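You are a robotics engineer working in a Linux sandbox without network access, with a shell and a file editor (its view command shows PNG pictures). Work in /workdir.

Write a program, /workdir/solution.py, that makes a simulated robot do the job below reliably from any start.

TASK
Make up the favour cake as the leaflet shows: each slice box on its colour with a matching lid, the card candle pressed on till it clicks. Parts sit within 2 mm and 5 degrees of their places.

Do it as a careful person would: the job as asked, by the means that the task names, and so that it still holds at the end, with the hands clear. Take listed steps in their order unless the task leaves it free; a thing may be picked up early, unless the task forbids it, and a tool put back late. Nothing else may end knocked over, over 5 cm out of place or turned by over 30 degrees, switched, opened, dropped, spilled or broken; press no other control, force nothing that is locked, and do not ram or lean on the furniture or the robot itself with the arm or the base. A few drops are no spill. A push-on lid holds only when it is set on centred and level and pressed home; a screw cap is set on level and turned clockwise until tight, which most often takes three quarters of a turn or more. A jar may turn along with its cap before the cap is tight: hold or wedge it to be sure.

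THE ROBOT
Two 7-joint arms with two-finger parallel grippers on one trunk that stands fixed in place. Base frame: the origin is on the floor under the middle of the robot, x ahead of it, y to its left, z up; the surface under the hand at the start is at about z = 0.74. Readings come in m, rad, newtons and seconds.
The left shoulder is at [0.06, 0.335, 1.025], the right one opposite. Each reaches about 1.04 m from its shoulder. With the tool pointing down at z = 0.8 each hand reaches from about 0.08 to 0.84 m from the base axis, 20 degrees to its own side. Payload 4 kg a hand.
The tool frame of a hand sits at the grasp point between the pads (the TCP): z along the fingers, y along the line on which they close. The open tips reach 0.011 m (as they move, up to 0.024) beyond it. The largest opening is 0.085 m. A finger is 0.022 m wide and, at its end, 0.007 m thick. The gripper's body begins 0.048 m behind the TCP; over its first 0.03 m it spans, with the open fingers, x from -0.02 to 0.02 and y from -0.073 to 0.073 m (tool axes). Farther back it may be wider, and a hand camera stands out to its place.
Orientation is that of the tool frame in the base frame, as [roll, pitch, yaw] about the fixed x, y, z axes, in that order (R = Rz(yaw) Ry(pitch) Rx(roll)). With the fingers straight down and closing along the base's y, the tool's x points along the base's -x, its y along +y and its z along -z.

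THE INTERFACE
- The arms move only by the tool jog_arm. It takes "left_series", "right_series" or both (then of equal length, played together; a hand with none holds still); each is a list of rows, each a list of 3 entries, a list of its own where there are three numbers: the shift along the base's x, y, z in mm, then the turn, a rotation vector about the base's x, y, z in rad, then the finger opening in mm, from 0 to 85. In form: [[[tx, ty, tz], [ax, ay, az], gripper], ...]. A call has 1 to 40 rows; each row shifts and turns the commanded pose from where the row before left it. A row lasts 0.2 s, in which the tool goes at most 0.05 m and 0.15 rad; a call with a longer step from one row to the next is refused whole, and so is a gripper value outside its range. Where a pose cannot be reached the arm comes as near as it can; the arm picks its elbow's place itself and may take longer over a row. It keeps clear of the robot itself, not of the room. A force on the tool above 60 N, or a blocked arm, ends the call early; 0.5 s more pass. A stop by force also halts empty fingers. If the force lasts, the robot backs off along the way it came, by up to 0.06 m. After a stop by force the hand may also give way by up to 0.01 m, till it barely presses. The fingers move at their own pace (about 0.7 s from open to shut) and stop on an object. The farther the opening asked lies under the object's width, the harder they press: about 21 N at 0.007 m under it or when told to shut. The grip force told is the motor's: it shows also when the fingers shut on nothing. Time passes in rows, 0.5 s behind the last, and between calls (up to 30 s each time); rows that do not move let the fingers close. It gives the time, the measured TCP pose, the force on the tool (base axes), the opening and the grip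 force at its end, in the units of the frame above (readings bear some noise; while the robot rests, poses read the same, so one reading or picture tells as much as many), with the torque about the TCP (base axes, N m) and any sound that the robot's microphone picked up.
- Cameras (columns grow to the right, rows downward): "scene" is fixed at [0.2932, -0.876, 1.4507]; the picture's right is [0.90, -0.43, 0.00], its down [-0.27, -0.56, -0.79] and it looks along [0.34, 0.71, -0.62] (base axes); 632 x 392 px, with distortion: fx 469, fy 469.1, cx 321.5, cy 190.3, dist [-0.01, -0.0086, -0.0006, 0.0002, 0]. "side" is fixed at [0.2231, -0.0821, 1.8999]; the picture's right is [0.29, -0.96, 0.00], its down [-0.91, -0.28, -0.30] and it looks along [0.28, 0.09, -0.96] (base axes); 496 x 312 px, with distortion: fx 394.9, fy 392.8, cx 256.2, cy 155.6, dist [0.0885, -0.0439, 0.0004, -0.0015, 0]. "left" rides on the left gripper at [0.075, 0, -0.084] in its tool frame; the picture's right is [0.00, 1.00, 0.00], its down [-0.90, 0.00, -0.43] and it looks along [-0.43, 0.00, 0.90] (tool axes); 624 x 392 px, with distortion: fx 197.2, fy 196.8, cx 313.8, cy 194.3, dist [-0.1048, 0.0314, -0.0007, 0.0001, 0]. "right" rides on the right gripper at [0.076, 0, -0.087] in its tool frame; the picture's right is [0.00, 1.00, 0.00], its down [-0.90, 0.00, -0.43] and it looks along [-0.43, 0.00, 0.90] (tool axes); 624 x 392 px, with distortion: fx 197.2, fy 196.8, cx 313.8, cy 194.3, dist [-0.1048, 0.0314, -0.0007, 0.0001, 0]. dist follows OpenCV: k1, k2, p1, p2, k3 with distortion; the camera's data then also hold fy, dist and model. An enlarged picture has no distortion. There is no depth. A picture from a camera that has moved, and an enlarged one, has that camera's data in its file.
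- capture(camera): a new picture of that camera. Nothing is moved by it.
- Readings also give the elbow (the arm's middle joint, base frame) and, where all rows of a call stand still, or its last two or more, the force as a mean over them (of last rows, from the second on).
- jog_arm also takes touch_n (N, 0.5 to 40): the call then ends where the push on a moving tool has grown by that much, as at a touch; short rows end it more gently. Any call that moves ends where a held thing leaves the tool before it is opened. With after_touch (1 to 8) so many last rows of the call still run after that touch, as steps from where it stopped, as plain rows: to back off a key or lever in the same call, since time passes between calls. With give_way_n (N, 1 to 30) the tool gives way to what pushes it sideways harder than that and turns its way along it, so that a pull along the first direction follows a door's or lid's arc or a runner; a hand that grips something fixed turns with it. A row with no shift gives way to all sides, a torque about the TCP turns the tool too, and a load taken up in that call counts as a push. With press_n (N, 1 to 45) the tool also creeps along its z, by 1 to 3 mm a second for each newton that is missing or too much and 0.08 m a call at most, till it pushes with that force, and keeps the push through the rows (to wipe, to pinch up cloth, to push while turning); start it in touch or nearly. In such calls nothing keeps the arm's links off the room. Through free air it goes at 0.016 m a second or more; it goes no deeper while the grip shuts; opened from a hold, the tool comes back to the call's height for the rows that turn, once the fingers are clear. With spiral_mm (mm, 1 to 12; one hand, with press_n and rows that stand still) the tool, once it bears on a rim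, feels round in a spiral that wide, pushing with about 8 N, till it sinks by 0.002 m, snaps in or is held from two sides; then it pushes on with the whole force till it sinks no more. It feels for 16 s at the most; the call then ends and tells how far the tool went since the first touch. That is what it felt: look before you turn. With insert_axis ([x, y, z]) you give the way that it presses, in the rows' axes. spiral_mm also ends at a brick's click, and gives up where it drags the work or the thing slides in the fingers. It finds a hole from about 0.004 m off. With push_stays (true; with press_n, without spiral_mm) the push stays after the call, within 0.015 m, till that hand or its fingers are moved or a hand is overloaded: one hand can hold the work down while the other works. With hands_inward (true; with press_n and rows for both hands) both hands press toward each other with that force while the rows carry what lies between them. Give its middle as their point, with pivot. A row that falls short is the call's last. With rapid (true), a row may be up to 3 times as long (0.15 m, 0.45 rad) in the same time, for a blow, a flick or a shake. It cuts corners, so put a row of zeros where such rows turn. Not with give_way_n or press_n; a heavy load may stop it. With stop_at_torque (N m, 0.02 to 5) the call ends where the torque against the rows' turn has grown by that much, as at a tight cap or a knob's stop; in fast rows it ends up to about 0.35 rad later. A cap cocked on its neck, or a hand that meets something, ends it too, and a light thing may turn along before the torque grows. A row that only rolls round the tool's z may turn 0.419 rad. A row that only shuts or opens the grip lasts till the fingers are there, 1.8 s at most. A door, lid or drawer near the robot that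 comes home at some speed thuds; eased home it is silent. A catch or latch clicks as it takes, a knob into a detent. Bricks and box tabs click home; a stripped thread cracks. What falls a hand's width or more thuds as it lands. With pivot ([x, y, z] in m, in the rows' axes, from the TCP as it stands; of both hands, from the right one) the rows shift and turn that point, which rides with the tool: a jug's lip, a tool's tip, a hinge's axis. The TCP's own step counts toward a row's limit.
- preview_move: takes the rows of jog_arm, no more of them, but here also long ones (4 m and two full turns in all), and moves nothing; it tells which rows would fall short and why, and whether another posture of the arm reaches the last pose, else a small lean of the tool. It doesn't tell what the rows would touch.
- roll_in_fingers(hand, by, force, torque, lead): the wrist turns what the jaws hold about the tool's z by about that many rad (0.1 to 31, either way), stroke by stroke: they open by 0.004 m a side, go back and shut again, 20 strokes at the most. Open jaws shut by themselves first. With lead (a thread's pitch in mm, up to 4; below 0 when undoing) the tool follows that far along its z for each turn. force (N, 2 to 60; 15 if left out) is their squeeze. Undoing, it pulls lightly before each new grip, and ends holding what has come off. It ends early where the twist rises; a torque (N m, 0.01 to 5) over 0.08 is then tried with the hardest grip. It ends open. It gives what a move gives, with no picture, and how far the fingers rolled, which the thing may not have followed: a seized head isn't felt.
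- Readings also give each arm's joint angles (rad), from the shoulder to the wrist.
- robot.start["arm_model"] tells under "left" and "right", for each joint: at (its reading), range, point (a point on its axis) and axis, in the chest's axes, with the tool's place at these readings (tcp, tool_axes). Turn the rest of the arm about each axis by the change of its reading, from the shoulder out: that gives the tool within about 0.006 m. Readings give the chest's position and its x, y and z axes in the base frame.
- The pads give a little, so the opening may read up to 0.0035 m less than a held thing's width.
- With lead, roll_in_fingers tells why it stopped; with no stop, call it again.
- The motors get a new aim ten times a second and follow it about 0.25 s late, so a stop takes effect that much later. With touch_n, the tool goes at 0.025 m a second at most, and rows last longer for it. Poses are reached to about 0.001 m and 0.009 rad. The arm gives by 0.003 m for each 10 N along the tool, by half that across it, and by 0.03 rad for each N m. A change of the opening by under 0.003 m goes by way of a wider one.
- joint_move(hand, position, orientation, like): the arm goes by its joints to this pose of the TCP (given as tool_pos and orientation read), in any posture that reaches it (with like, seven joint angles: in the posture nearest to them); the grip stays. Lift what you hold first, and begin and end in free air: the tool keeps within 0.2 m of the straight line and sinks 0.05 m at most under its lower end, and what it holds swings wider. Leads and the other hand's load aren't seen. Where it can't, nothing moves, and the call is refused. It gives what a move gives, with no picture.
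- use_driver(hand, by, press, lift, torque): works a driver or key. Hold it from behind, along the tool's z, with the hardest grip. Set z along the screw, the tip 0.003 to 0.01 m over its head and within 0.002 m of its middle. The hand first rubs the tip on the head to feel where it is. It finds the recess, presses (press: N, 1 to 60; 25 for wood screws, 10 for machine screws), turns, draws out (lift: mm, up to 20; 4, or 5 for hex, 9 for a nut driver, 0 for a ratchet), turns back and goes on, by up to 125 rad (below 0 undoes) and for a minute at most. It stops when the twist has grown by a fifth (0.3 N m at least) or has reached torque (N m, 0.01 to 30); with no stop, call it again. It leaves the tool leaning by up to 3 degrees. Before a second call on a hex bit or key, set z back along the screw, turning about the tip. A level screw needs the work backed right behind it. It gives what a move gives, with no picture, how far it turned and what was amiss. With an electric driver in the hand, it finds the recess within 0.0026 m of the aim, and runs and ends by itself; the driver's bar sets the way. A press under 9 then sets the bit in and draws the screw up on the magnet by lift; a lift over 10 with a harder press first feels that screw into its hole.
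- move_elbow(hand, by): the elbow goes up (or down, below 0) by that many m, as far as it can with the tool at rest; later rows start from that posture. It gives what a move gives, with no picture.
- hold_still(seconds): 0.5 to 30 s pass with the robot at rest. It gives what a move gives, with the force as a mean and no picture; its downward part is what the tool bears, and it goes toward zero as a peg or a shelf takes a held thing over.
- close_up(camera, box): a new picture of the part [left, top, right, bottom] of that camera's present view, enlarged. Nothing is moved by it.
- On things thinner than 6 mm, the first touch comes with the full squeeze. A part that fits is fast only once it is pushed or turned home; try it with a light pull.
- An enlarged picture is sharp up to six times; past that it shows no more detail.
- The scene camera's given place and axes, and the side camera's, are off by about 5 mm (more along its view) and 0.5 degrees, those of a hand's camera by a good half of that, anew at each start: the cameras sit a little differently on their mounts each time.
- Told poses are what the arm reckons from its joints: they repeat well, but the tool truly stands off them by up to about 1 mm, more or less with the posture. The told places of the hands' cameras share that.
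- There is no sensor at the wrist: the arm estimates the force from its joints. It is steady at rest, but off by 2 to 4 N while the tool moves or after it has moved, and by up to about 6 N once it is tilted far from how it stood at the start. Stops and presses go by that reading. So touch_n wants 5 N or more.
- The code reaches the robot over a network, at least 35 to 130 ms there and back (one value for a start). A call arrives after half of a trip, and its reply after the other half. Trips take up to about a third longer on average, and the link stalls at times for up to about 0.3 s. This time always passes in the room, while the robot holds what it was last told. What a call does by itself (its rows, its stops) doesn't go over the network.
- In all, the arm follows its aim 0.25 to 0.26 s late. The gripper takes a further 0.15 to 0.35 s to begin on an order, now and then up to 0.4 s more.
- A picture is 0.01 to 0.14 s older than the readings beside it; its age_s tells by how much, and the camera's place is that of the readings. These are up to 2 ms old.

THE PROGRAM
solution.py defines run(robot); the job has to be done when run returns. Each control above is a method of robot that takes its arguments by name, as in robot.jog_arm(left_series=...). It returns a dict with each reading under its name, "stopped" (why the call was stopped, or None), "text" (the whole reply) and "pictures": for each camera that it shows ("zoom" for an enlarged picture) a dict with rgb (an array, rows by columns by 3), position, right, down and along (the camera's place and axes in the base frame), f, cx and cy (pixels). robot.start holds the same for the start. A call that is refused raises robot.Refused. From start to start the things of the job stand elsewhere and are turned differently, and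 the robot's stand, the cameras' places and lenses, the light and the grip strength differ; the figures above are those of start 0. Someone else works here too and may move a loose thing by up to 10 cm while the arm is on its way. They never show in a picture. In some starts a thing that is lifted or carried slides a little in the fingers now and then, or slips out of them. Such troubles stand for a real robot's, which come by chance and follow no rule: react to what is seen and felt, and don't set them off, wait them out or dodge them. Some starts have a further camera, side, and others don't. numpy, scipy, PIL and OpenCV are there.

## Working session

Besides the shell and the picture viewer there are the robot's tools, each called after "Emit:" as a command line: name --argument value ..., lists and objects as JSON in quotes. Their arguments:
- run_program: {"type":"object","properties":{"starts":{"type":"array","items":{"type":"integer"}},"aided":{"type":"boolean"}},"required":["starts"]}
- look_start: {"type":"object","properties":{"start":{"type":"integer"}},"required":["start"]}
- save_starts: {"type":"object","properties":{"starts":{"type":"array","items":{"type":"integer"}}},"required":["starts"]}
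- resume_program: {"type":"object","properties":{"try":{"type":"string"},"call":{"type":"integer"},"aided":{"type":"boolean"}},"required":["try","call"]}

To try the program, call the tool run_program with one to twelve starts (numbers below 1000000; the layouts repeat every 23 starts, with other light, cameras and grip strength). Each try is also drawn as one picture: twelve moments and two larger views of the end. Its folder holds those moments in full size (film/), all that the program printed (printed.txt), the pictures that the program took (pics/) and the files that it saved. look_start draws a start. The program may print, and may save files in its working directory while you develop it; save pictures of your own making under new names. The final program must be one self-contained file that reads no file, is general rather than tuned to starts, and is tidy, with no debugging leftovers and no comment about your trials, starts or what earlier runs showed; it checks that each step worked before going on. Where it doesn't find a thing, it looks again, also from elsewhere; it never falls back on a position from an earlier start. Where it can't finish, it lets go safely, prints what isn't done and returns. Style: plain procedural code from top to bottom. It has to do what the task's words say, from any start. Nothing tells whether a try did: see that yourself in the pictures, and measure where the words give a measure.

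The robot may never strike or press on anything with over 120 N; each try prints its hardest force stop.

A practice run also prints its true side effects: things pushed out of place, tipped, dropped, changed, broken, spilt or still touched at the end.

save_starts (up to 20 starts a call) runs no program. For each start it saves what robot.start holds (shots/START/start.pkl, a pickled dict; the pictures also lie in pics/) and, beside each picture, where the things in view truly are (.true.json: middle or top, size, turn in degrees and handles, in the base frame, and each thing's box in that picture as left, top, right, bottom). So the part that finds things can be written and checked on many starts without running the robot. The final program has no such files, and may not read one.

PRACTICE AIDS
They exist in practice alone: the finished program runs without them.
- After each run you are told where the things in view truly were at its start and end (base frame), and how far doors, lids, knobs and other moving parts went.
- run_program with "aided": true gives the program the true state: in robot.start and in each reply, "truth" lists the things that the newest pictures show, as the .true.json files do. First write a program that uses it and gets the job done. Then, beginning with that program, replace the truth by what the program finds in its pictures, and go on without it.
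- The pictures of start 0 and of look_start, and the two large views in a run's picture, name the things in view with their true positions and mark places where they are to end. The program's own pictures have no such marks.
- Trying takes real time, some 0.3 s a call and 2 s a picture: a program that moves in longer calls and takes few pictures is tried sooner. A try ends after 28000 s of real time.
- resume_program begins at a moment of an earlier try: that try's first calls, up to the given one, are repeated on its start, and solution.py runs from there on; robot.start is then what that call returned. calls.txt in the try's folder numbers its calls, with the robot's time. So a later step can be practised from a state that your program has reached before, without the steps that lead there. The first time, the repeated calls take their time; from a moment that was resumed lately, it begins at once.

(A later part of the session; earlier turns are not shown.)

Emit:
run_program --starts '[6,7,8,9,12,13,15,16,17,20,22]' --aided true

```text
start 6: the program ran to its end; ended at 510 s after 268 calls; force stops 0; side effects: none; picture: runs/013_start6/film.png
truly, at the start (base frame, m): cake board middle [0.664, -0.034, 0.754], turned -91.0 degrees; pink slice box middle [0.513, 0.144, 0.762], turned -2.0 degrees; pink slice lid middle [0.865, -0.337, 0.754], turned 1.0 degrees; yellow slice box middle [0.513, -0.032, 0.762], turned -94.0 degrees; yellow slice lid middle [0.575, -0.267, 0.754], turned -35.0 degrees; teal slice box middle [0.786, 0.191, 0.762], turned -89.0 degrees; teal slice lid middle [0.671, -0.214, 0.754], turned 91.0 degrees; pink slice box middle [0.683, 0.267, 0.762], turned -111.0 degrees; pink slice lid middle [0.48, -0.39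, 0.754], turned 155.0 degrees; yellow slice box middle [0.67, 0.141, 0.762], turned -152.0 degrees; yellow slice lid middle [0.749, -0.222, 0.754], turned -96.0 degrees; teal slice box middle [0.934, 0.31, 0.762], turned 10.0 degrees; teal slice lid middle [0.694, -0.337, 0.754], turned -165.0 degrees; card candle middle [0.808, 0.087, 0.8], turned -87.0 degrees; peg block middle [0.808, 0.087, 0.75], turned -87.0 degrees
truly, at the end (base frame, m): cake board middle [0.665, -0.034, 0.754], turned -91.0 degrees; pink slice box middle [0.62, -0.034, 0.768], turned 89.0 degrees; pink slice lid middle [0.621, -0.033, 0.798], turned 89.0 degrees; yellow slice box middle [0.687, 0.004, 0.768], turned -31.0 degrees; yellow slice lid middle [0.687, 0.004, 0.798], turned -31.0 degrees; teal slice box middle [0.688, -0.074, 0.768], turned -151.0 degrees; teal slice lid middle [0.687, -0.074, 0.798], turned -151.0 degrees; pink slice box middle [0.71, -0.035, 0.768], turned -90.0 degrees; pink slice lid middle [0.71, -0.035, 0.798], turned -90.0 degrees; yellow slice box middle [0.642, -0.074, 0.768], turned 149.0 degrees; yellow slice lid middle [0.643, -0.074, 0.798], turned 150.0 degrees; teal slice box middle [0.643, 0.005, 0.768], turned 29.0 degrees; teal slice lid middle [0.643, 0.005, 0.798], turned 28.0 degrees; card candle middle [0.665, -0.034, 0.809], turned -87.0 degrees; brass button middle [0.553, 0.69, 0.746], turned -90.0 degrees; long divider middle [0.617, 0.715, 0.766], turned -90.0 degrees
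[50] the teal box points another way than it seemed to
[52] the teal box points another way than it seemed to
[70] the pink box points another way than it seemed to
[72] the pink box points another way than it seemed to
real 392 s cpu 37 s, 84 pictures

start 7: the program ran to its end; ended at 490 s after 274 calls; force stops 0; side effects: none; picture: runs/013_start7/film.png
truly, at the start (base frame, m): cake board middle [0.666, 0.039, 0.754], turned -90.0 degrees; pink slice box middle [0.788, 0.448, 0.762], turned 70.0 degrees; pink slice lid middle [0.771, -0.193, 0.754], turned -179.0 degrees; yellow slice box middle [0.49, 0.153, 0.762], turned 52.0 degrees; yellow slice lid middle [0.639, -0.122, 0.754], turned -91.0 degrees; teal slice box middle [0.646, 0.486, 0.762], turned 80.0 degrees; teal slice lid middle [0.649, -0.3, 0.754], turned 142.0 degrees; pink slice box middle [0.517, 0.515, 0.762], turned 176.0 degrees; pink slice lid middle [0.51, -0.324, 0.754], turned -167.0 degrees; yellow slice box middle [0.467, 0.335, 0.762], turned 102.0 degrees; yellow slice lid middle [0.408, -0.113, 0.754], turned -147.0 degrees; teal slice box middle [0.787, 0.304, 0.762], turned -18.0 degrees; teal slice lid middle [0.468, 0.028, 0.754], turned 178.0 degrees; card candle middle [0.811, 0.175, 0.8], turned -106.0 degrees
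truly, at the end (base frame, m): cake board middle [0.666, 0.039, 0.754], turned -90.0 degrees; pink slice box middle [0.621, 0.039, 0.768], turned 90.0 degrees; pink slice lid middle [0.771, -0.193, 0.754], turned -179.0 degrees; yellow slice box middle [0.688, 0.077, 0.768], turned -30.0 degrees; yellow slice lid middle [0.643, 0.001, 0.798], turned 150.0 degrees; teal slice box middle [0.689, 0.001, 0.768], turned -150.0 degrees; teal slice lid middle [0.633, -0.084, 0.756], turned 72.0 degrees; pink slice box middle [0.712, 0.039, 0.768], turned -90.0 degrees; pink slice lid middle [0.712, 0.039, 0.798], turned -90.0 degrees; yellow slice box middle [0.644, 0.001, 0.768], turned 150.0 degrees; yellow slice lid middle [0.689, 0.077, 0.798], turned -30.0 degrees; teal slice box middle [0.644, 0.077, 0.768], turned 30.0 degrees; teal slice lid middle [0.689, 0.0, 0.798], turned -150.0 degrees; card candle middle [0.811, 0.175, 0.8], turned -106.0 degrees; brass button middle [0.553, 0.79, 0.746], turned -90.0 degrees; long divider middle [0.617, 0.815, 0.766], turned -90.0 degrees
[100] the yellow box is no longer where it was
[224] the teal lid slipped out of the fingers
[274] no teal lid is in sight and in reach
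real 411 s cpu 46 s, 102 pictures

start 8: the program ran to its end; ended at 516 s after 287 calls; force stops 0; side effects: none; picture: runs/013_start8/film.png
truly, at the start (base frame, m): cake board middle [0.615, 0.08, 0.754], turned -90.0 degrees; pink slice box middle [0.362, 0.064, 0.762], turned -115.0 degrees; pink slice lid middle [0.798, -0.306, 0.754], turned -134.0 degrees; yellow slice box middle [0.627, 0.393, 0.762], turned -61.0 degrees; yellow slice lid middle [0.509, -0.207, 0.754], turned 103.0 degrees; teal slice box middle [0.836, 0.362, 0.762], turned 54.0 degrees; teal slice lid middle [0.444, -0.07, 0.754], turned -126.0 degrees; pink slice box middle [0.701, 0.246, 0.762], turned -37.0 degrees; pink slice lid middle [0.473, -0.365, 0.754], turned -34.0 degrees; yellow slice box middle [0.448, 0.469, 0.762], turned -105.0 degrees; yellow slice lid middle [0.708, -0.161, 0.754], turned 4.0 degrees; teal slice box middle [0.563, 0.269, 0.762], turned 72.0 degrees; teal slice lid middle [0.608, -0.131, 0.754], turned -78.0 degrees; card candle middle [0.769, 0.147, 0.8], turned -66.0 degrees; peg block middle [0.769, 0.147, 0.75], turned -66.0 degrees
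truly, at the end (base frame, m): cake board middle [0.615, 0.081, 0.754], turned -90.0 degrees; pink slice box middle [0.571, 0.081, 0.768], turned 90.0 degrees; pink slice lid middle [0.571, 0.081, 0.798], turned 90.0 degrees; yellow slice box middle [0.638, 0.12, 0.768], turned -30.0 degrees; yellow slice lid middle [0.593, 0.043, 0.798], turned 150.0 degrees; teal slice box middle [0.593, 0.12, 0.768], turned 29.0 degrees; teal slice lid middle [0.594, 0.12, 0.798], turned 29.0 degrees; pink slice box middle [0.661, 0.081, 0.768], turned -90.0 degrees; pink slice lid middle [0.661, 0.081, 0.798], turned -90.0 degrees; yellow slice box middle [0.593, 0.043, 0.768], turned 150.0 degrees; yellow slice lid middle [0.638, 0.12, 0.798], turned -31.0 degrees; teal slice box middle [0.638, 0.042, 0.768], turned -150.0 degrees; teal slice lid middle [0.637, 0.041, 0.798], turned -150.0 degrees; card candle middle [0.615, 0.081, 0.809], turned -66.0 degrees; brass button middle [0.503, 0.79, 0.746], turned -90.0 degrees; long divider middle [0.567, 0.815, 0.766], turned -90.0 degrees
[200] the yellow lid is no longer where it was
real 429 s cpu 43 s, 96 pictures

start 9: the program ran to its end; ended at 317 s after 182 calls; force stops 0; side effects: cake box is still touched; picture: runs/013_start9/film.png
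truly, at the start (base frame, m): cake board middle [0.615, 0.08, 0.754], turned -90.0 degrees; pink slice box middle [0.656, 0.399, 0.762], turned 107.0 degrees; pink slice lid middle [0.897, -0.232, 0.754], turned 167.0 degrees; yellow slice box middle [0.68, 0.288, 0.762], turned -76.0 degrees; yellow slice lid middle [0.338, -0.121, 0.754], turned -105.0 degrees; teal slice box middle [0.543, 0.363, 0.762], turned -144.0 degrees; teal slice lid middle [0.679, -0.085, 0.754], turned -4.0 degrees; pink slice box middle [0.336, 0.222, 0.762], turned -159.0 degrees; pink slice lid middle [0.51, -0.116, 0.754], turned -70.0 degrees; yellow slice box middle [0.563, 0.517, 0.762], turned -26.0 degrees; yellow slice lid middle [0.408, 0.062, 0.754], turned 145.0 degrees; teal slice box middle [0.862, 0.374, 0.762], turned 79.0 degrees; teal slice lid middle [0.559, -0.256, 0.754], turned -60.0 degrees; card candle middle [0.753, 0.176, 0.8], turned -94.0 degrees; peg block middle [0.753, 0.176, 0.75], turned -94.0 degrees; leaflet middle [0.893, 0.098, 0.873], turned -90.0 degrees
truly, at the end (base frame, m): cake board middle [0.62, 0.08, 0.754], turned -92.0 degrees; pink slice box middle [0.665, 0.079, 0.768], turned -92.0 degrees; pink slice lid middle [0.897, -0.232, 0.754], turned 167.0 degrees; yellow slice box middle [0.646, 0.118, 0.768], turned -32.0 degrees; yellow slice lid middle [0.338, -0.121, 0.754], turned -105.0 degrees; teal slice box middle [0.641, 0.041, 0.768], turned -153.0 degrees; teal slice lid middle [0.679, -0.085, 0.754], turned -4.0 degrees; pink slice box middle [0.336, 0.222, 0.762], turned -159.0 degrees; pink slice lid middle [0.51, -0.116, 0.754], turned -70.0 degrees; yellow slice box middle [0.596, 0.043, 0.768], turned 148.0 degrees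; yellow slice lid middle [0.408, 0.062, 0.754], turned 145.0 degrees; teal slice box middle [0.599, 0.121, 0.787], turned 28.0 degrees; teal slice lid middle [0.559, -0.256, 0.754], turned -60.0 degrees; card candle middle [0.753, 0.176, 0.8], turned -94.0 degrees; peg block middle [0.753, 0.176, 0.75], turned -94.0 degrees; leaflet middle [0.893, 0.098, 0.873], turned -90.0 degrees
[182] the teal box does not go in
real 272 s cpu 30 s, 67 pictures

start 12: the program ran to its end; ended at 705 s after 373 calls; force stops 0; side effects: none; picture: runs/013_start12/film.png
truly, at the start (base frame, m): cake board middle [0.665, 0.03, 0.754], turned -90.0 degrees; pink slice box middle [0.497, -0.036, 0.762], turned -166.0 degrees; pink slice lid middle [0.76, -0.369, 0.754], turned 149.0 degrees; yellow slice box middle [0.761, 0.205, 0.762], turned 67.0 degrees; yellow slice lid middle [0.482, -0.195, 0.754], turned -88.0 degrees; teal slice box middle [0.625, 0.421, 0.762], turned -3.0 degrees; teal slice lid middle [0.642, -0.131, 0.754], turned 102.0 degrees; pink slice box middle [0.509, 0.207, 0.762], turned -140.0 degrees; pink slice lid middle [0.506, -0.33, 0.754], turned -86.0 degrees; yellow slice box middle [0.493, 0.379, 0.762], turned 115.0 degrees; yellow slice lid middle [0.778, -0.199, 0.754], turned -43.0 degrees; teal slice box middle [0.762, 0.344, 0.762], turned -27.0 degrees; teal slice lid middle [0.635, -0.242, 0.754], turned 119.0 degrees; card candle middle [0.825, 0.022, 0.8], turned -83.0 degrees
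truly, at the end (base frame, m): cake board middle [0.665, 0.03, 0.754], turned -90.0 degrees; pink slice box middle [0.711, 0.03, 0.768], turned -90.0 degrees; pink slice lid middle [0.711, 0.031, 0.798], turned -90.0 degrees; yellow slice box middle [0.688, 0.069, 0.768], turned -30.0 degrees; yellow slice lid middle [0.688, 0.069, 0.798], turned -30.0 degrees; teal slice box middle [0.688, -0.008, 0.768], turned -150.0 degrees; teal slice lid middle [0.643, 0.07, 0.798], turned 30.0 degrees; pink slice box middle [0.62, 0.031, 0.768], turned 90.0 degrees; pink slice lid middle [0.621, 0.031, 0.798], turned 90.0 degrees; yellow slice box middle [0.643, -0.009, 0.768], turned 150.0 degrees; yellow slice lid middle [0.644, -0.009, 0.798], turned 150.0 degrees; teal slice box middle [0.643, 0.07, 0.768], turned 30.0 degrees; teal slice lid middle [0.687, -0.008, 0.798], turned -150.0 degrees; card candle middle [0.825, 0.022, 0.8], turned -83.0 degrees; peg block middle [0.825, 0.022, 0.75], turned -83.0 degrees; leaflet middle [0.97, -0.009, 0.873], turned -90.0 degrees
[250] the candle is no longer where it was
[262] the candle is no longer where it was
[288] the candle is no longer where it was
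[311] the candle is no longer where it was
[324] the candle is no longer where it was
[347] the candle is no longer where it was
[373] the candle is no longer where it was
real 552 s cpu 73 s, 157 pictures

start 13: the program ran to its end; ended at 473 s after 268 calls; force stops 0; side effects: none; picture: runs/013_start13/film.png
truly, at the start (base frame, m): cake board middle [0.482, 0.017, 0.754], turned 95.0 degrees; pink slice box middle [0.527, 0.225, 0.762], turned 176.0 degrees; pink slice lid middle [0.728, -0.228, 0.754], turned -75.0 degrees; yellow slice box middle [0.861, 0.378, 0.762], turned 85.0 degrees; yellow slice lid middle [0.702, -0.358, 0.754], turned 101.0 degrees; teal slice box middle [0.389, 0.242, 0.762], turned 82.0 degrees; teal slice lid middle [0.609, -0.152, 0.754], turned -11.0 degrees; pink slice box middle [0.724, 0.187, 0.762], turned 123.0 degrees; pink slice lid middle [0.468, -0.16, 0.754], turned -39.0 degrees; yellow slice box middle [0.51, 0.368, 0.762], turned -51.0 degrees; yellow slice lid middle [0.737, -0.042, 0.754], turned 102.0 degrees; teal slice box middle [0.738, 0.383, 0.762], turned -44.0 degrees; teal slice lid middle [0.522, -0.345, 0.754], turned -6.0 degrees; card candle middle [0.734, 0.054, 0.8], turned -87.0 degrees; peg block middle [0.734, 0.054, 0.75], turned -87.0 degrees
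truly, at the end (base frame, m): cake board middle [0.482, 0.016, 0.754], turned 95.0 degrees; pink slice box middle [0.528, 0.02, 0.768], turned -85.0 degrees; pink slice lid middle [0.439, 0.013, 0.798], turned 94.0 degrees; yellow slice box middle [0.464, -0.024, 0.768], turned 155.0 degrees; yellow slice lid middle [0.503, 0.057, 0.798], turned -25.0 degrees; teal slice box middle [0.458, 0.053, 0.768], turned 35.0 degrees; teal slice lid middle [0.509, -0.021, 0.798], turned -145.0 degrees; pink slice box middle [0.438, 0.013, 0.768], turned 94.0 degrees; pink slice lid middle [0.528, 0.02, 0.798], turned -85.0 degrees; yellow slice box middle [0.503, 0.057, 0.768], turned -25.0 degrees; yellow slice lid middle [0.464, -0.024, 0.798], turned 155.0 degrees; teal slice box middle [0.509, -0.021, 0.768], turned -145.0 degrees; teal slice lid middle [0.458, 0.054, 0.798], turned 35.0 degrees; card candle middle [0.482, 0.016, 0.809], turned -83.0 degrees; brass button middle [0.503, 0.74, 0.746], turned -90.0 degrees; long divider middle [0.567, 0.765, 0.766], turned -90.0 degrees
[88] the yellow box points another way than it seemed to
real 382 s cpu 39 s, 85 pictures

start 15: the program ran to its end; ended at 694 s after 351 calls; force stops 0; side effects: none; picture: runs/013_start15/film.png
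truly, at the start (base frame, m): cake board middle [0.649, -0.074, 0.754], turned -91.0 degrees; pink slice box middle [0.44, -0.008, 0.762], turned -94.0 degrees; pink slice lid middle [0.76, -0.397, 0.754], turned -88.0 degrees; yellow slice box middle [0.694, 0.216, 0.762], turned -24.0 degrees; yellow slice lid middle [0.522, -0.295, 0.754], turned -12.0 degrees; teal slice box middle [0.93, 0.294, 0.762], turned 167.0 degrees; teal slice lid middle [0.928, -0.322, 0.754], turned 167.0 degrees; pink slice box middle [0.784, 0.33, 0.762], turned 90.0 degrees; pink slice lid middle [0.627, -0.523, 0.754], turned -150.0 degrees; yellow slice box middle [0.53, 0.117, 0.762], turned -17.0 degrees; yellow slice lid middle [0.654, -0.267, 0.754], turned 128.0 degrees; teal slice box middle [0.464, 0.299, 0.762], turned 28.0 degrees; teal slice lid middle [0.621, -0.398, 0.754], turned 85.0 degrees; card candle middle [0.809, -0.01, 0.8], turned -112.0 degrees
truly, at the end (base frame, m): cake board middle [0.649, -0.075, 0.754], turned -91.0 degrees; pink slice box middle [0.694, -0.075, 0.768], turned -91.0 degrees; pink slice lid middle [0.605, -0.075, 0.798], turned 89.0 degrees; yellow slice box middle [0.627, -0.115, 0.768], turned 149.0 degrees; yellow slice lid middle [0.627, -0.115, 0.798], turned 149.0 degrees; teal slice box middle [0.672, -0.115, 0.768], turned -151.0 degrees; teal slice lid middle [0.627, -0.036, 0.798], turned 29.0 degrees; pink slice box middle [0.605, -0.074, 0.768], turned 89.0 degrees; pink slice lid middle [0.695, -0.075, 0.798], turned -91.0 degrees; yellow slice box middle [0.672, -0.036, 0.768], turned -31.0 degrees; yellow slice lid middle [0.672, -0.036, 0.798], turned -30.0 degrees; teal slice box middle [0.627, -0.036, 0.768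], turned 29.0 degrees; teal slice lid middle [0.672, -0.115, 0.798], turned -150.0 degrees; card candle middle [0.809, -0.01, 0.8], turned -112.0 degrees; peg block middle [0.809, -0.01, 0.75], turned -112.0 degrees; leaflet middle [0.957, -0.039, 0.873], turned -90.0 degrees
[59] the teal box slipped out of the fingers
[284] the candle is no longer where it was
[295] the candle is no longer where it was
[306] the candle is no longer where it was
[317] the candle is no longer where it was
[328] the candle is no longer where it was
[340] the candle is no longer where it was
[351] the candle is no longer where it was
real 524 s cpu 55 s, 118 pictures

start 16: the program ran to its end; ended at 22 s after 9 calls; force stops 0; side effects: none; picture: runs/013_start16/film.png
truly, at the start (base frame, m): cake board middle [0.665, 0.03, 0.754], turned -90.0 degrees; pink slice box middle [0.458, 0.123, 0.762], turned 14.0 degrees; pink slice lid middle [0.768, -0.281, 0.754], turned -104.0 degrees; yellow slice box middle [0.708, 0.281, 0.762], turned -80.0 degrees; yellow slice lid middle [0.469, 0.026, 0.754], turned 90.0 degrees; teal slice box middle [0.885, 0.379, 0.762], turned -148.0 degrees; teal slice lid middle [0.676, -0.298, 0.754], turned 85.0 degrees; pink slice box middle [0.752, 0.412, 0.762], turned -54.0 degrees; pink slice lid middle [0.726, -0.163, 0.754], turned -58.0 degrees; yellow slice box middle [0.607, 0.375, 0.762], turned 56.0 degrees; yellow slice lid middle [0.928, -0.283, 0.754], turned 92.0 degrees; teal slice box middle [0.42, 0.34, 0.762], turned -69.0 degrees; teal slice lid middle [0.58, -0.184, 0.754], turned -92.0 degrees; card candle middle [0.672, 0.182, 0.8], turned -84.0 degrees; peg block middle [0.672, 0.182, 0.75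], turned -84.0 degrees
truly, at the end (base frame, m): cake board middle [0.665, 0.03, 0.754], turned -90.0 degrees; pink slice box middle [0.458, 0.123, 0.762], turned 14.0 degrees; pink slice lid middle [0.768, -0.281, 0.754], turned -104.0 degrees; yellow slice box middle [0.708, 0.281, 0.762], turned -80.0 degrees; yellow slice lid middle [0.469, 0.026, 0.754], turned 90.0 degrees; teal slice box middle [0.885, 0.379, 0.762], turned -148.0 degrees; teal slice lid middle [0.676, -0.298, 0.754], turned 85.0 degrees; pink slice box middle [0.752, 0.412, 0.762], turned -54.0 degrees; pink slice lid middle [0.726, -0.163, 0.754], turned -58.0 degrees; yellow slice box middle [0.607, 0.375, 0.762], turned 56.0 degrees; yellow slice lid middle [0.928, -0.283, 0.754], turned 92.0 degrees; teal slice box middle [0.42, 0.34, 0.762], turned -69.0 degrees; teal slice lid middle [0.58, -0.184, 0.754], turned -92.0 degrees; card candle middle [0.672, 0.182, 0.8], turned -84.0 degrees; leaflet middle [0.943, 0.035, 0.873], turned -88.0 degrees; peg block middle [0.672, 0.182, 0.75], turned -84.0 degrees
[9] Traceback (most recent call last):
  File "solution.py", line 1334, in run
    try: _run(_R(robot))
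         ~~~~^^^^^^^^^^^
  File "solution.py", line 1259, in run
    survey(world)
    ~~~~~~^^^^^^^
  File "solution.py", line 1303, in f
    t=_time.time(); r=o(*a,**k); t=_time.time()-t
                      ~^^^^^^^^
  File "solution.py", line 1211, in survey
    calibrate(world, hand)
    ~~~~~~~~~^^^^^^^^^^^^^
  File "solution.py", line 1303, in f
    t=_time.time(); r=o(*a,**k); t=_time.time()-t
                      ~^^^^^^^^
  File "solution.py", line 859, in calibrate
    raise RuntimeError("the board is not where it was")
RuntimeError: the board is not where it was

real 14 s cpu 2 s, 4 pictures

start 17: the program ran to its end; ended at 328 s after 189 calls; force stops 0; side effects: cake box is still touched; picture: runs/013_start17/film.png
truly, at the start (base frame, m): cake board middle [0.635, -0.035, 0.754], turned -77.0 degrees; pink slice box middle [0.579, 0.224, 0.762], turned -103.0 degrees; pink slice lid middle [0.947, -0.325, 0.754], turned 176.0 degrees; yellow slice box middle [0.753, 0.411, 0.762], turned 149.0 degrees; yellow slice lid middle [0.754, -0.347, 0.754], turned -76.0 degrees; teal slice box middle [0.749, 0.302, 0.762], turned 145.0 degrees; teal slice lid middle [0.623, -0.225, 0.754], turned 20.0 degrees; pink slice box middle [0.736, 0.168, 0.762], turned -28.0 degrees; pink slice lid middle [0.481, -0.257, 0.754], turned -128.0 degrees; yellow slice box middle [0.633, 0.4, 0.762], turned -69.0 degrees; yellow slice lid middle [0.839, -0.2, 0.754], turned -109.0 degrees; teal slice box middle [0.951, 0.345, 0.762], turned 141.0 degrees; teal slice lid middle [0.643, -0.45, 0.754], turned 17.0 degrees; card candle middle [0.833, 0.043, 0.8], turned -57.0 degrees
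truly, at the end (base frame, m): cake board middle [0.639, -0.034, 0.754], turned -79.0 degrees; pink slice box middle [0.683, -0.025, 0.768], turned -79.0 degrees; pink slice lid middle [0.947, -0.325, 0.754], turned 176.0 degrees; yellow slice box middle [0.625, -0.077, 0.768], turned 161.0 degrees; yellow slice lid middle [0.754, -0.347, 0.754], turned -76.0 degrees; teal slice box middle [0.668, -0.068, 0.768], turned -139.0 degrees; teal slice lid middle [0.623, -0.225, 0.754], turned 20.0 degrees; pink slice box middle [0.595, -0.043, 0.768], turned 101.0 degrees; pink slice lid middle [0.481, -0.257, 0.754], turned -128.0 degrees; yellow slice box middle [0.655, 0.009, 0.768], turned -19.0 degrees; yellow slice lid middle [0.839, -0.2, 0.754], turned -109.0 degrees; teal slice box middle [0.609, -0.001, 0.787], turned 41.0 degrees; teal slice lid middle [0.643, -0.45, 0.754], turned 17.0 degrees; card candle middle [0.833, 0.043, 0.8], turned -57.0 degrees; peg block middle [0.833, 0.043, 0.75], turned -57.0 degrees; leaflet middle [1.01, 0.034, 0.873], turned -89.0 degrees
[189] the teal box does not go in
real 294 s cpu 32 s, 66 pictures

start 20: the program ran to its end; ended at 533 s after 285 calls; force stops 0; side effects: none; picture: runs/013_start20/film.png
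truly, at the start (base frame, m): cake board middle [0.487, -0.123, 0.754], turned -36.0 degrees; pink slice box middle [0.509, 0.118, 0.762], turned 21.0 degrees; pink slice lid middle [0.739, -0.155, 0.754], turned -143.0 degrees; yellow slice box middle [0.73, 0.339, 0.762], turned -168.0 degrees; yellow slice lid middle [0.446, -0.337, 0.754], turned 12.0 degrees; teal slice box middle [0.712, 0.224, 0.762], turned 103.0 degrees; teal slice lid middle [0.557, -0.371, 0.754], turned -2.0 degrees; pink slice box middle [0.699, 0.118, 0.762], turned 83.0 degrees; pink slice lid middle [0.595, -0.546, 0.754], turned 58.0 degrees; yellow slice box middle [0.49, 0.286, 0.762], turned -15.0 degrees; yellow slice lid middle [0.84, -0.475, 0.754], turned -51.0 degrees; teal slice box middle [0.816, 0.209, 0.762], turned -31.0 degrees; teal slice lid middle [0.708, -0.327, 0.754], turned 37.0 degrees; card candle middle [0.757, 0.022, 0.8], turned -113.0 degrees; peg block middle [0.757, 0.022, 0.75], turned -113.0 degrees
truly, at the end (base frame, m): cake board middle [0.487, -0.123, 0.754], turned -35.0 degrees; pink slice box middle [0.461, -0.159, 0.768], turned 145.0 degrees; pink slice lid middle [0.461, -0.159, 0.798], turned 145.0 degrees; yellow slice box middle [0.469, -0.082, 0.768], turned 24.0 degrees; yellow slice lid middle [0.507, -0.164, 0.798], turned -156.0 degrees; teal slice box middle [0.532, -0.126, 0.768], turned -95.0 degrees; teal slice lid middle [0.442, -0.119, 0.798], turned 85.0 degrees; pink slice box middle [0.513, -0.086, 0.768], turned -35.0 degrees; pink slice lid middle [0.513, -0.086, 0.798], turned -35.0 degrees; yellow slice box middle [0.506, -0.163, 0.768], turned -155.0 degrees; yellow slice lid middle [0.469, -0.082, 0.798],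 turned 24.0 degrees; teal slice box middle [0.443, -0.119, 0.768], turned 85.0 degrees; teal slice lid middle [0.533, -0.126, 0.798], turned -95.0 degrees; card candle middle [0.487, -0.123, 0.809], turned -58.0 degrees; brass button middle [0.553, 0.59, 0.746], turned -90.0 degrees; long divider middle [0.617, 0.615, 0.766], turned -90.0 degrees
[82] the teal box points another way than it seemed to
[151] the yellow box points another way than it seemed to
real 426 s cpu 42 s, 94 pictures

start 22: the program ran to its end; ended at 178 s after 103 calls; force stops 0; side effects: cake box is still touched; picture: runs/013_start22/film.png
truly, at the start (base frame, m): cake board middle [0.684, -0.071, 0.754], turned -89.0 degrees; pink slice box middle [0.479, 0.045, 0.762], turned -91.0 degrees; pink slice lid middle [0.679, -0.48, 0.754], turned 177.0 degrees; yellow slice box middle [0.558, 0.316, 0.762], turned 105.0 degrees; yellow slice lid middle [0.584, -0.33, 0.754], turned -87.0 degrees; teal slice box middle [0.734, 0.344, 0.762], turned -15.0 degrees; teal slice lid middle [0.68, -0.259, 0.754], turned -4.0 degrees; pink slice box middle [0.72, 0.116, 0.762], turned -82.0 degrees; pink slice lid middle [0.733, -0.373, 0.754], turned -61.0 degrees; yellow slice box middle [0.584, 0.092, 0.762], turned -95.0 degrees; yellow slice lid middle [0.844, -0.264, 0.754], turned 72.0 degrees; teal slice box middle [0.897, 0.223, 0.762], turned -43.0 degrees; teal slice lid middle [0.568, -0.477, 0.754], turned -100.0 degrees; card candle middle [0.847, -0.072, 0.8], turned -85.0 degrees
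truly, at the end (base frame, m): cake board middle [0.684, -0.071, 0.754], turned -90.0 degrees; pink slice box middle [0.479, 0.045, 0.762], turned -91.0 degrees; pink slice lid middle [0.679, -0.48, 0.754], turned 177.0 degrees; yellow slice box middle [0.558, 0.316, 0.762], turned 105.0 degrees; yellow slice lid middle [0.584, -0.33, 0.754], turned -87.0 degrees; teal slice box middle [0.711, -0.112, 0.792], turned -149.0 degrees; teal slice lid middle [0.68, -0.259, 0.754], turned -4.0 degrees; pink slice box middle [0.72, 0.116, 0.762], turned -82.0 degrees; pink slice lid middle [0.733, -0.373, 0.754], turned -61.0 degrees; yellow slice box middle [0.584, 0.092, 0.762], turned -95.0 degrees; yellow slice lid middle [0.844, -0.264, 0.754], turned 72.0 degrees; teal slice box middle [0.897, 0.223, 0.762], turned -43.0 degrees; teal slice lid middle [0.568, -0.477, 0.754], turned -100.0 degrees; card candle middle [0.847, -0.072, 0.8], turned -85.0 degrees; peg block middle [0.847, -0.072, 0.75], turned -85.0 degrees; leaflet middle [1.009, -0.07, 0.873], turned -90.0 degrees
[103] the teal box does not go in
real 155 s cpu 21 s, 41 pictures
```

```bash
cd /workdir && ls && wc -l dev/p*.py && cat dev/p1.py
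```

```text
dev
out
pics
runs
shots
solution.py
start0
  211 dev/p1.py
  335 dev/p2.py
  359 dev/p3.py
  371 dev/p4.py
 1276 total
"""Make up the favour cake: six slice boxes, their six lids, then the candle.

Things are located by fitting the edges of their known shapes to enlarged
pictures of the hand cameras. A part and its place are measured in one and the
same picture before the part goes in, and again after it has been let go.
Lengths are in mm, angles in rad, and a pose is a 4 x 4 matrix.
"""
import cv2
import numpy as np
from numpy.linalg import inv, norm
from scipy.optimize import least_squares
from scipy.spatial import ConvexHull
from scipy.spatial.transform import Rotation

TABLE = 740.0
UP = np.array([0.0, 0.0, 1.0])
SIXTH = np.pi / 3

SIDE = {"left": 1, "right": -1}
SHOULDER = {hand: np.array([60.0, 330.0 * side, 1025.0]) for hand, side in SIDE.items()}
UPPER_ARM, FOREARM, WRIST_TO_TCP, TCP_TO_TIP = 421.0, 314.3, 309.5, 24.0

HUES = {"pink": (350, 28), "yellow": (47, 22), "teal": (172, 24)}  # middle, half width (deg)
HELD_WIDTH = {"box": 2.4, "lid": 14.0, "candle": 22.0}
PLUG, PLATE, KNOB_X = 7.0, 11.0, 7.0  # a lid: top of its plug and plate, place of its knob
CANDLE_BANDS = 20.0 + 12.0 * np.arange(5)


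# ---------------------------------------------------------------- poses

def frame(position=(0, 0, 0), turn=(0, 0, 0)):
    pose = np.eye(4)
    pose[:3, :3] = Rotation.from_rotvec(turn).as_matrix()
    pose[:3, 3] = position
    return pose


def frame_from_axes(position, y, z):
    pose = frame(position)
    z = unit(z)
    x = unit(np.cross(y, z))
    pose[:3, :3] = np.column_stack([x, np.cross(z, x), z])
    return pose


def unit(vector):
    return np.asarray(vector) / norm(vector, axis=-1, keepdims=True)


def moved(pose, points):
    return np.asarray(points) @ pose[:3, :3].T + pose[:3, 3]


def raised(pose, height):
    return frame(UP * height) @ pose


def motion_in(axes, step):
    """The motion that shifts by step[:3] and turns by step[3:] in these axes."""
    return axes @ frame(step[:3], step[3:]) @ inv(axes)


def step_between(start, end):
    turn = Rotation.from_matrix(end[:3, :3] @ start[:3, :3].T).as_rotvec()
    return np.r_[end[:3, 3] - start[:3, 3], turn]


def partway(start, end, share):
    return motion_in(frame(start[:3, 3]), share * step_between(start, end)) @ start


def yaw_of(pose):
    return np.arctan2(pose[1, 0], pose[0, 0])


def on_table(x, y, yaw):
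    return frame((x, y, TABLE), UP * yaw)


# ---------------------------------------------------------------- shapes

def wedge(inset):
    """Outline of a slice about its middle; x runs from the blunt tip to the back."""
    x = (29.2 - inset) * np.array([-1, 1, 1, -1])
    return np.column_stack([x, (x + 40.9 - 2 * inset) * np.tan(SIXTH / 2) * [-1, -1, 1, 1]])


def polygon(radius, corners):
    angles = (np.arange(corners) + 0.5) * 2 * np.pi / corners
    return radius * np.column_stack([np.cos(angles), np.sin(angles)])


def hexagon(apothem):
    return polygon(apothem / np.cos(SIXTH / 2), 6)


def rectangle(x0, x1, y0, y1):
    return np.array([(x0, y0), (x1, y0), (x1, y1), (x0, y1)], float)


def at_height(outline, z):
    return np.column_stack([outline, np.full(len(outline), float(z))])


def solid(*corner_sets):
    """A convex body, with its corners and its face planes."""
    corners = np.vstack(corner_sets)
    hull = ConvexHull(corners)
    return {"corners": corners[hull.vertices], "planes": np.unique(hull.equations.round(5), axis=0)}


def prism(outline, low, high):
    return solid(at_height(outline, low), at_height(outline, high))


def walls(outer, inner, low, high):
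    return [prism(np.vstack([outer[[i - 1, i]], inner[[i - 1, i]]]), low, high)
            for i in range(len(outer))]


def loops(outline, *heights):
    return [at_height(outline[[i - 1, i]], z) for z in heights for i in range(len(outline))]


def skin(solids, spacing=9.0):
    """Points spread over the surfaces of the solids, with all their corners."""
    points = []
    for body in solids:
        for triangle in body["corners"][ConvexHull(body["corners"]).simplices]:
            n = int(norm(triangle - np.roll(triangle, 1, 0), axis=1).max() / spacing) + 1
            mix = [(i, j, n - i - j) for i in range(n + 1) for j in range(n + 1 - i)]
            points.append(np.array(mix) @ triangle / n)
    points = np.vstack(points)
    keep = np.unique(np.round(points / spacing), axis=0, return_index=True)[1]
    return np.vstack([points[keep]] + [body["corners"] for body in solids])


def shape(solids, lines=(), spacing=3.0, column=None):
    """A thing's bodies, and its edges as rows of point and direction.

    column (x, radius, low, high) is an upright cylinder: its outline depends on the view.
    """
    edges = []
    for a, b in lines:
        count = max(1, int(norm(b - a) / spacing))
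        edges += [np.r_[a + (b - a) * (i + 0.5) / count, unit(b - a)] for i in range(count)]
    return {"solids": solids, "hull": solid(*[body["corners"] for body in solids]),
            "skin": skin(solids), "edges": np.array(edges), "column": column}


def box_shape():
    outer, inner = wedge(0), wedge(HELD_WIDTH["box"])
    uprights = [np.array([(x, y, 0), (x, y, 45)]) for x, y in outer]
    stripes = [at_height([(29.2, -36), (29.2, 36)], z) for z in (16, 20, 30, 34)]
    lines = loops(outer, 0, 45) + loops(inner, 3, 45) + uprights + stripes
    return shape(walls(outer, inner, 0, 45) + [prism(outer, 0, 3)], lines, 2.5)


def lid_shape():
    plug, plate, knob = wedge(3.1), wedge(0), polygon(7, 12) + (KNOB_X, 0)
    dome = at_height(polygon(2.5, 6) + (KNOB_X, 0), 27.5)
    solids = [prism(plug, 0, PLUG), prism(plate, PLUG, PLATE),
              solid(at_height(knob, PLATE), at_height(knob, 23.6), dome)]
    lines = loops(plate, PLUG, PLATE) + loops(plug, 0) + loops(polygon(7.25, 20) + (KNOB_X, 0), 23.9)
    for angle in (np.arange(10) + 0.5) * np.pi / 5:
        scallop = moved(frame((KNOB_X, 0, 0), UP * angle), at_height(polygon(3.25, 10) + (9, 0), 0))
        lines += loops(np.roll(scallop[:, :2], 1, 0), 12.2)[:3]
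    return shape(solids, lines, 2.5, (KNOB_X, 7, 15, 23))


def candle_shape():
    rings = loops(polygon(11.05, 32), 0, *CANDLE_BANDS, *(CANDLE_BANDS + 5))
    return shape([prism(polygon(11.1, 24), 0, 85), prism(polygon(4, 6), 85, 105)],
                 rings + loops(polygon(10.6, 32), 84.7), column=(0, 11, 2, 82))


def board_shape():
    outer, inner, hub = hexagon(79.5), hexagon(75.5), hexagon(15.5)
    solids = [prism(polygon(104, 24), 0, 6), prism(hub, 6, 16), prism(polygon(4, 8), 16, 28)]
    lines = loops(outer, 6, 20) + loops(inner, 6, 20) + loops(hub, 16)
    for k in range(6):
        rib = moved(frame(turn=UP * (k + 0.5) * SIXTH), at_height(rectangle(18, 86, -1.5, 1.5), 0))
        patch = moved(frame(turn=UP * k * SIXTH), at_height(wedge(4.2) + (45.5, 0), 0))
        solids.append(prism(rib[:, :2], 6, 16))
        lines += loops(rib[:, :2], 6, 16)[1::2] + loops(patch[:, :2], 6.3)
    return shape(solids + walls(outer, inner, 6, 20), lines, 4.0)


def finger_solids(opening):
    """Pads, fingers and links in the tool frame, at this opening."""
    half, knuckle = opening / 2, 65 + opening / 9
    tip = TCP_TO_TIP - 57.2 + np.sqrt(57.2 ** 2 - (half - 5) ** 2)
    sections = [[(11, half, half + 7, tip), (11, half, half + 7, tip - 38)],
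                [(8, half, half + 13, tip - 7), (8, half, half + 16, tip - 42)],
                [(14, half, half + 33, tip - 42), (14, 45, knuckle, tip - 86)],
                [(14, 0, knuckle, tip - 86), (20, 0, knuckle, -95)],
                [(20, half, half + 14, tip - 44), (20, 0, 28, -75)]]
    return [solid(*[at_height(rectangle(-x, x, side * y0, side * y1), z) for x, y0, y1, z in ends])
            for ends in sections for side in (-1, 1)]


SHAPES = {
    "box": box_shape(), "lid": lid_shape(), "candle": candle_shape(), "board": board_shape(),
    "block": shape([prism(polygon(32, 12), 0, 8), prism(polygon(4, 8), 8, 20)]),
    "leaflet": shape([solid(at_height(rectangle(0, 193, -210, 210), 0),
                            at_height(rectangle(135, 193, -210, 210), 265))]),
}
HAND_BODY = skin([prism(polygon(47, 12), -350, -72), prism(rectangle(-60, 106, -26, 26), -125, -72),
                  prism(rectangle(0, 88, -50, 50), -170, -120)], 14.0)
```

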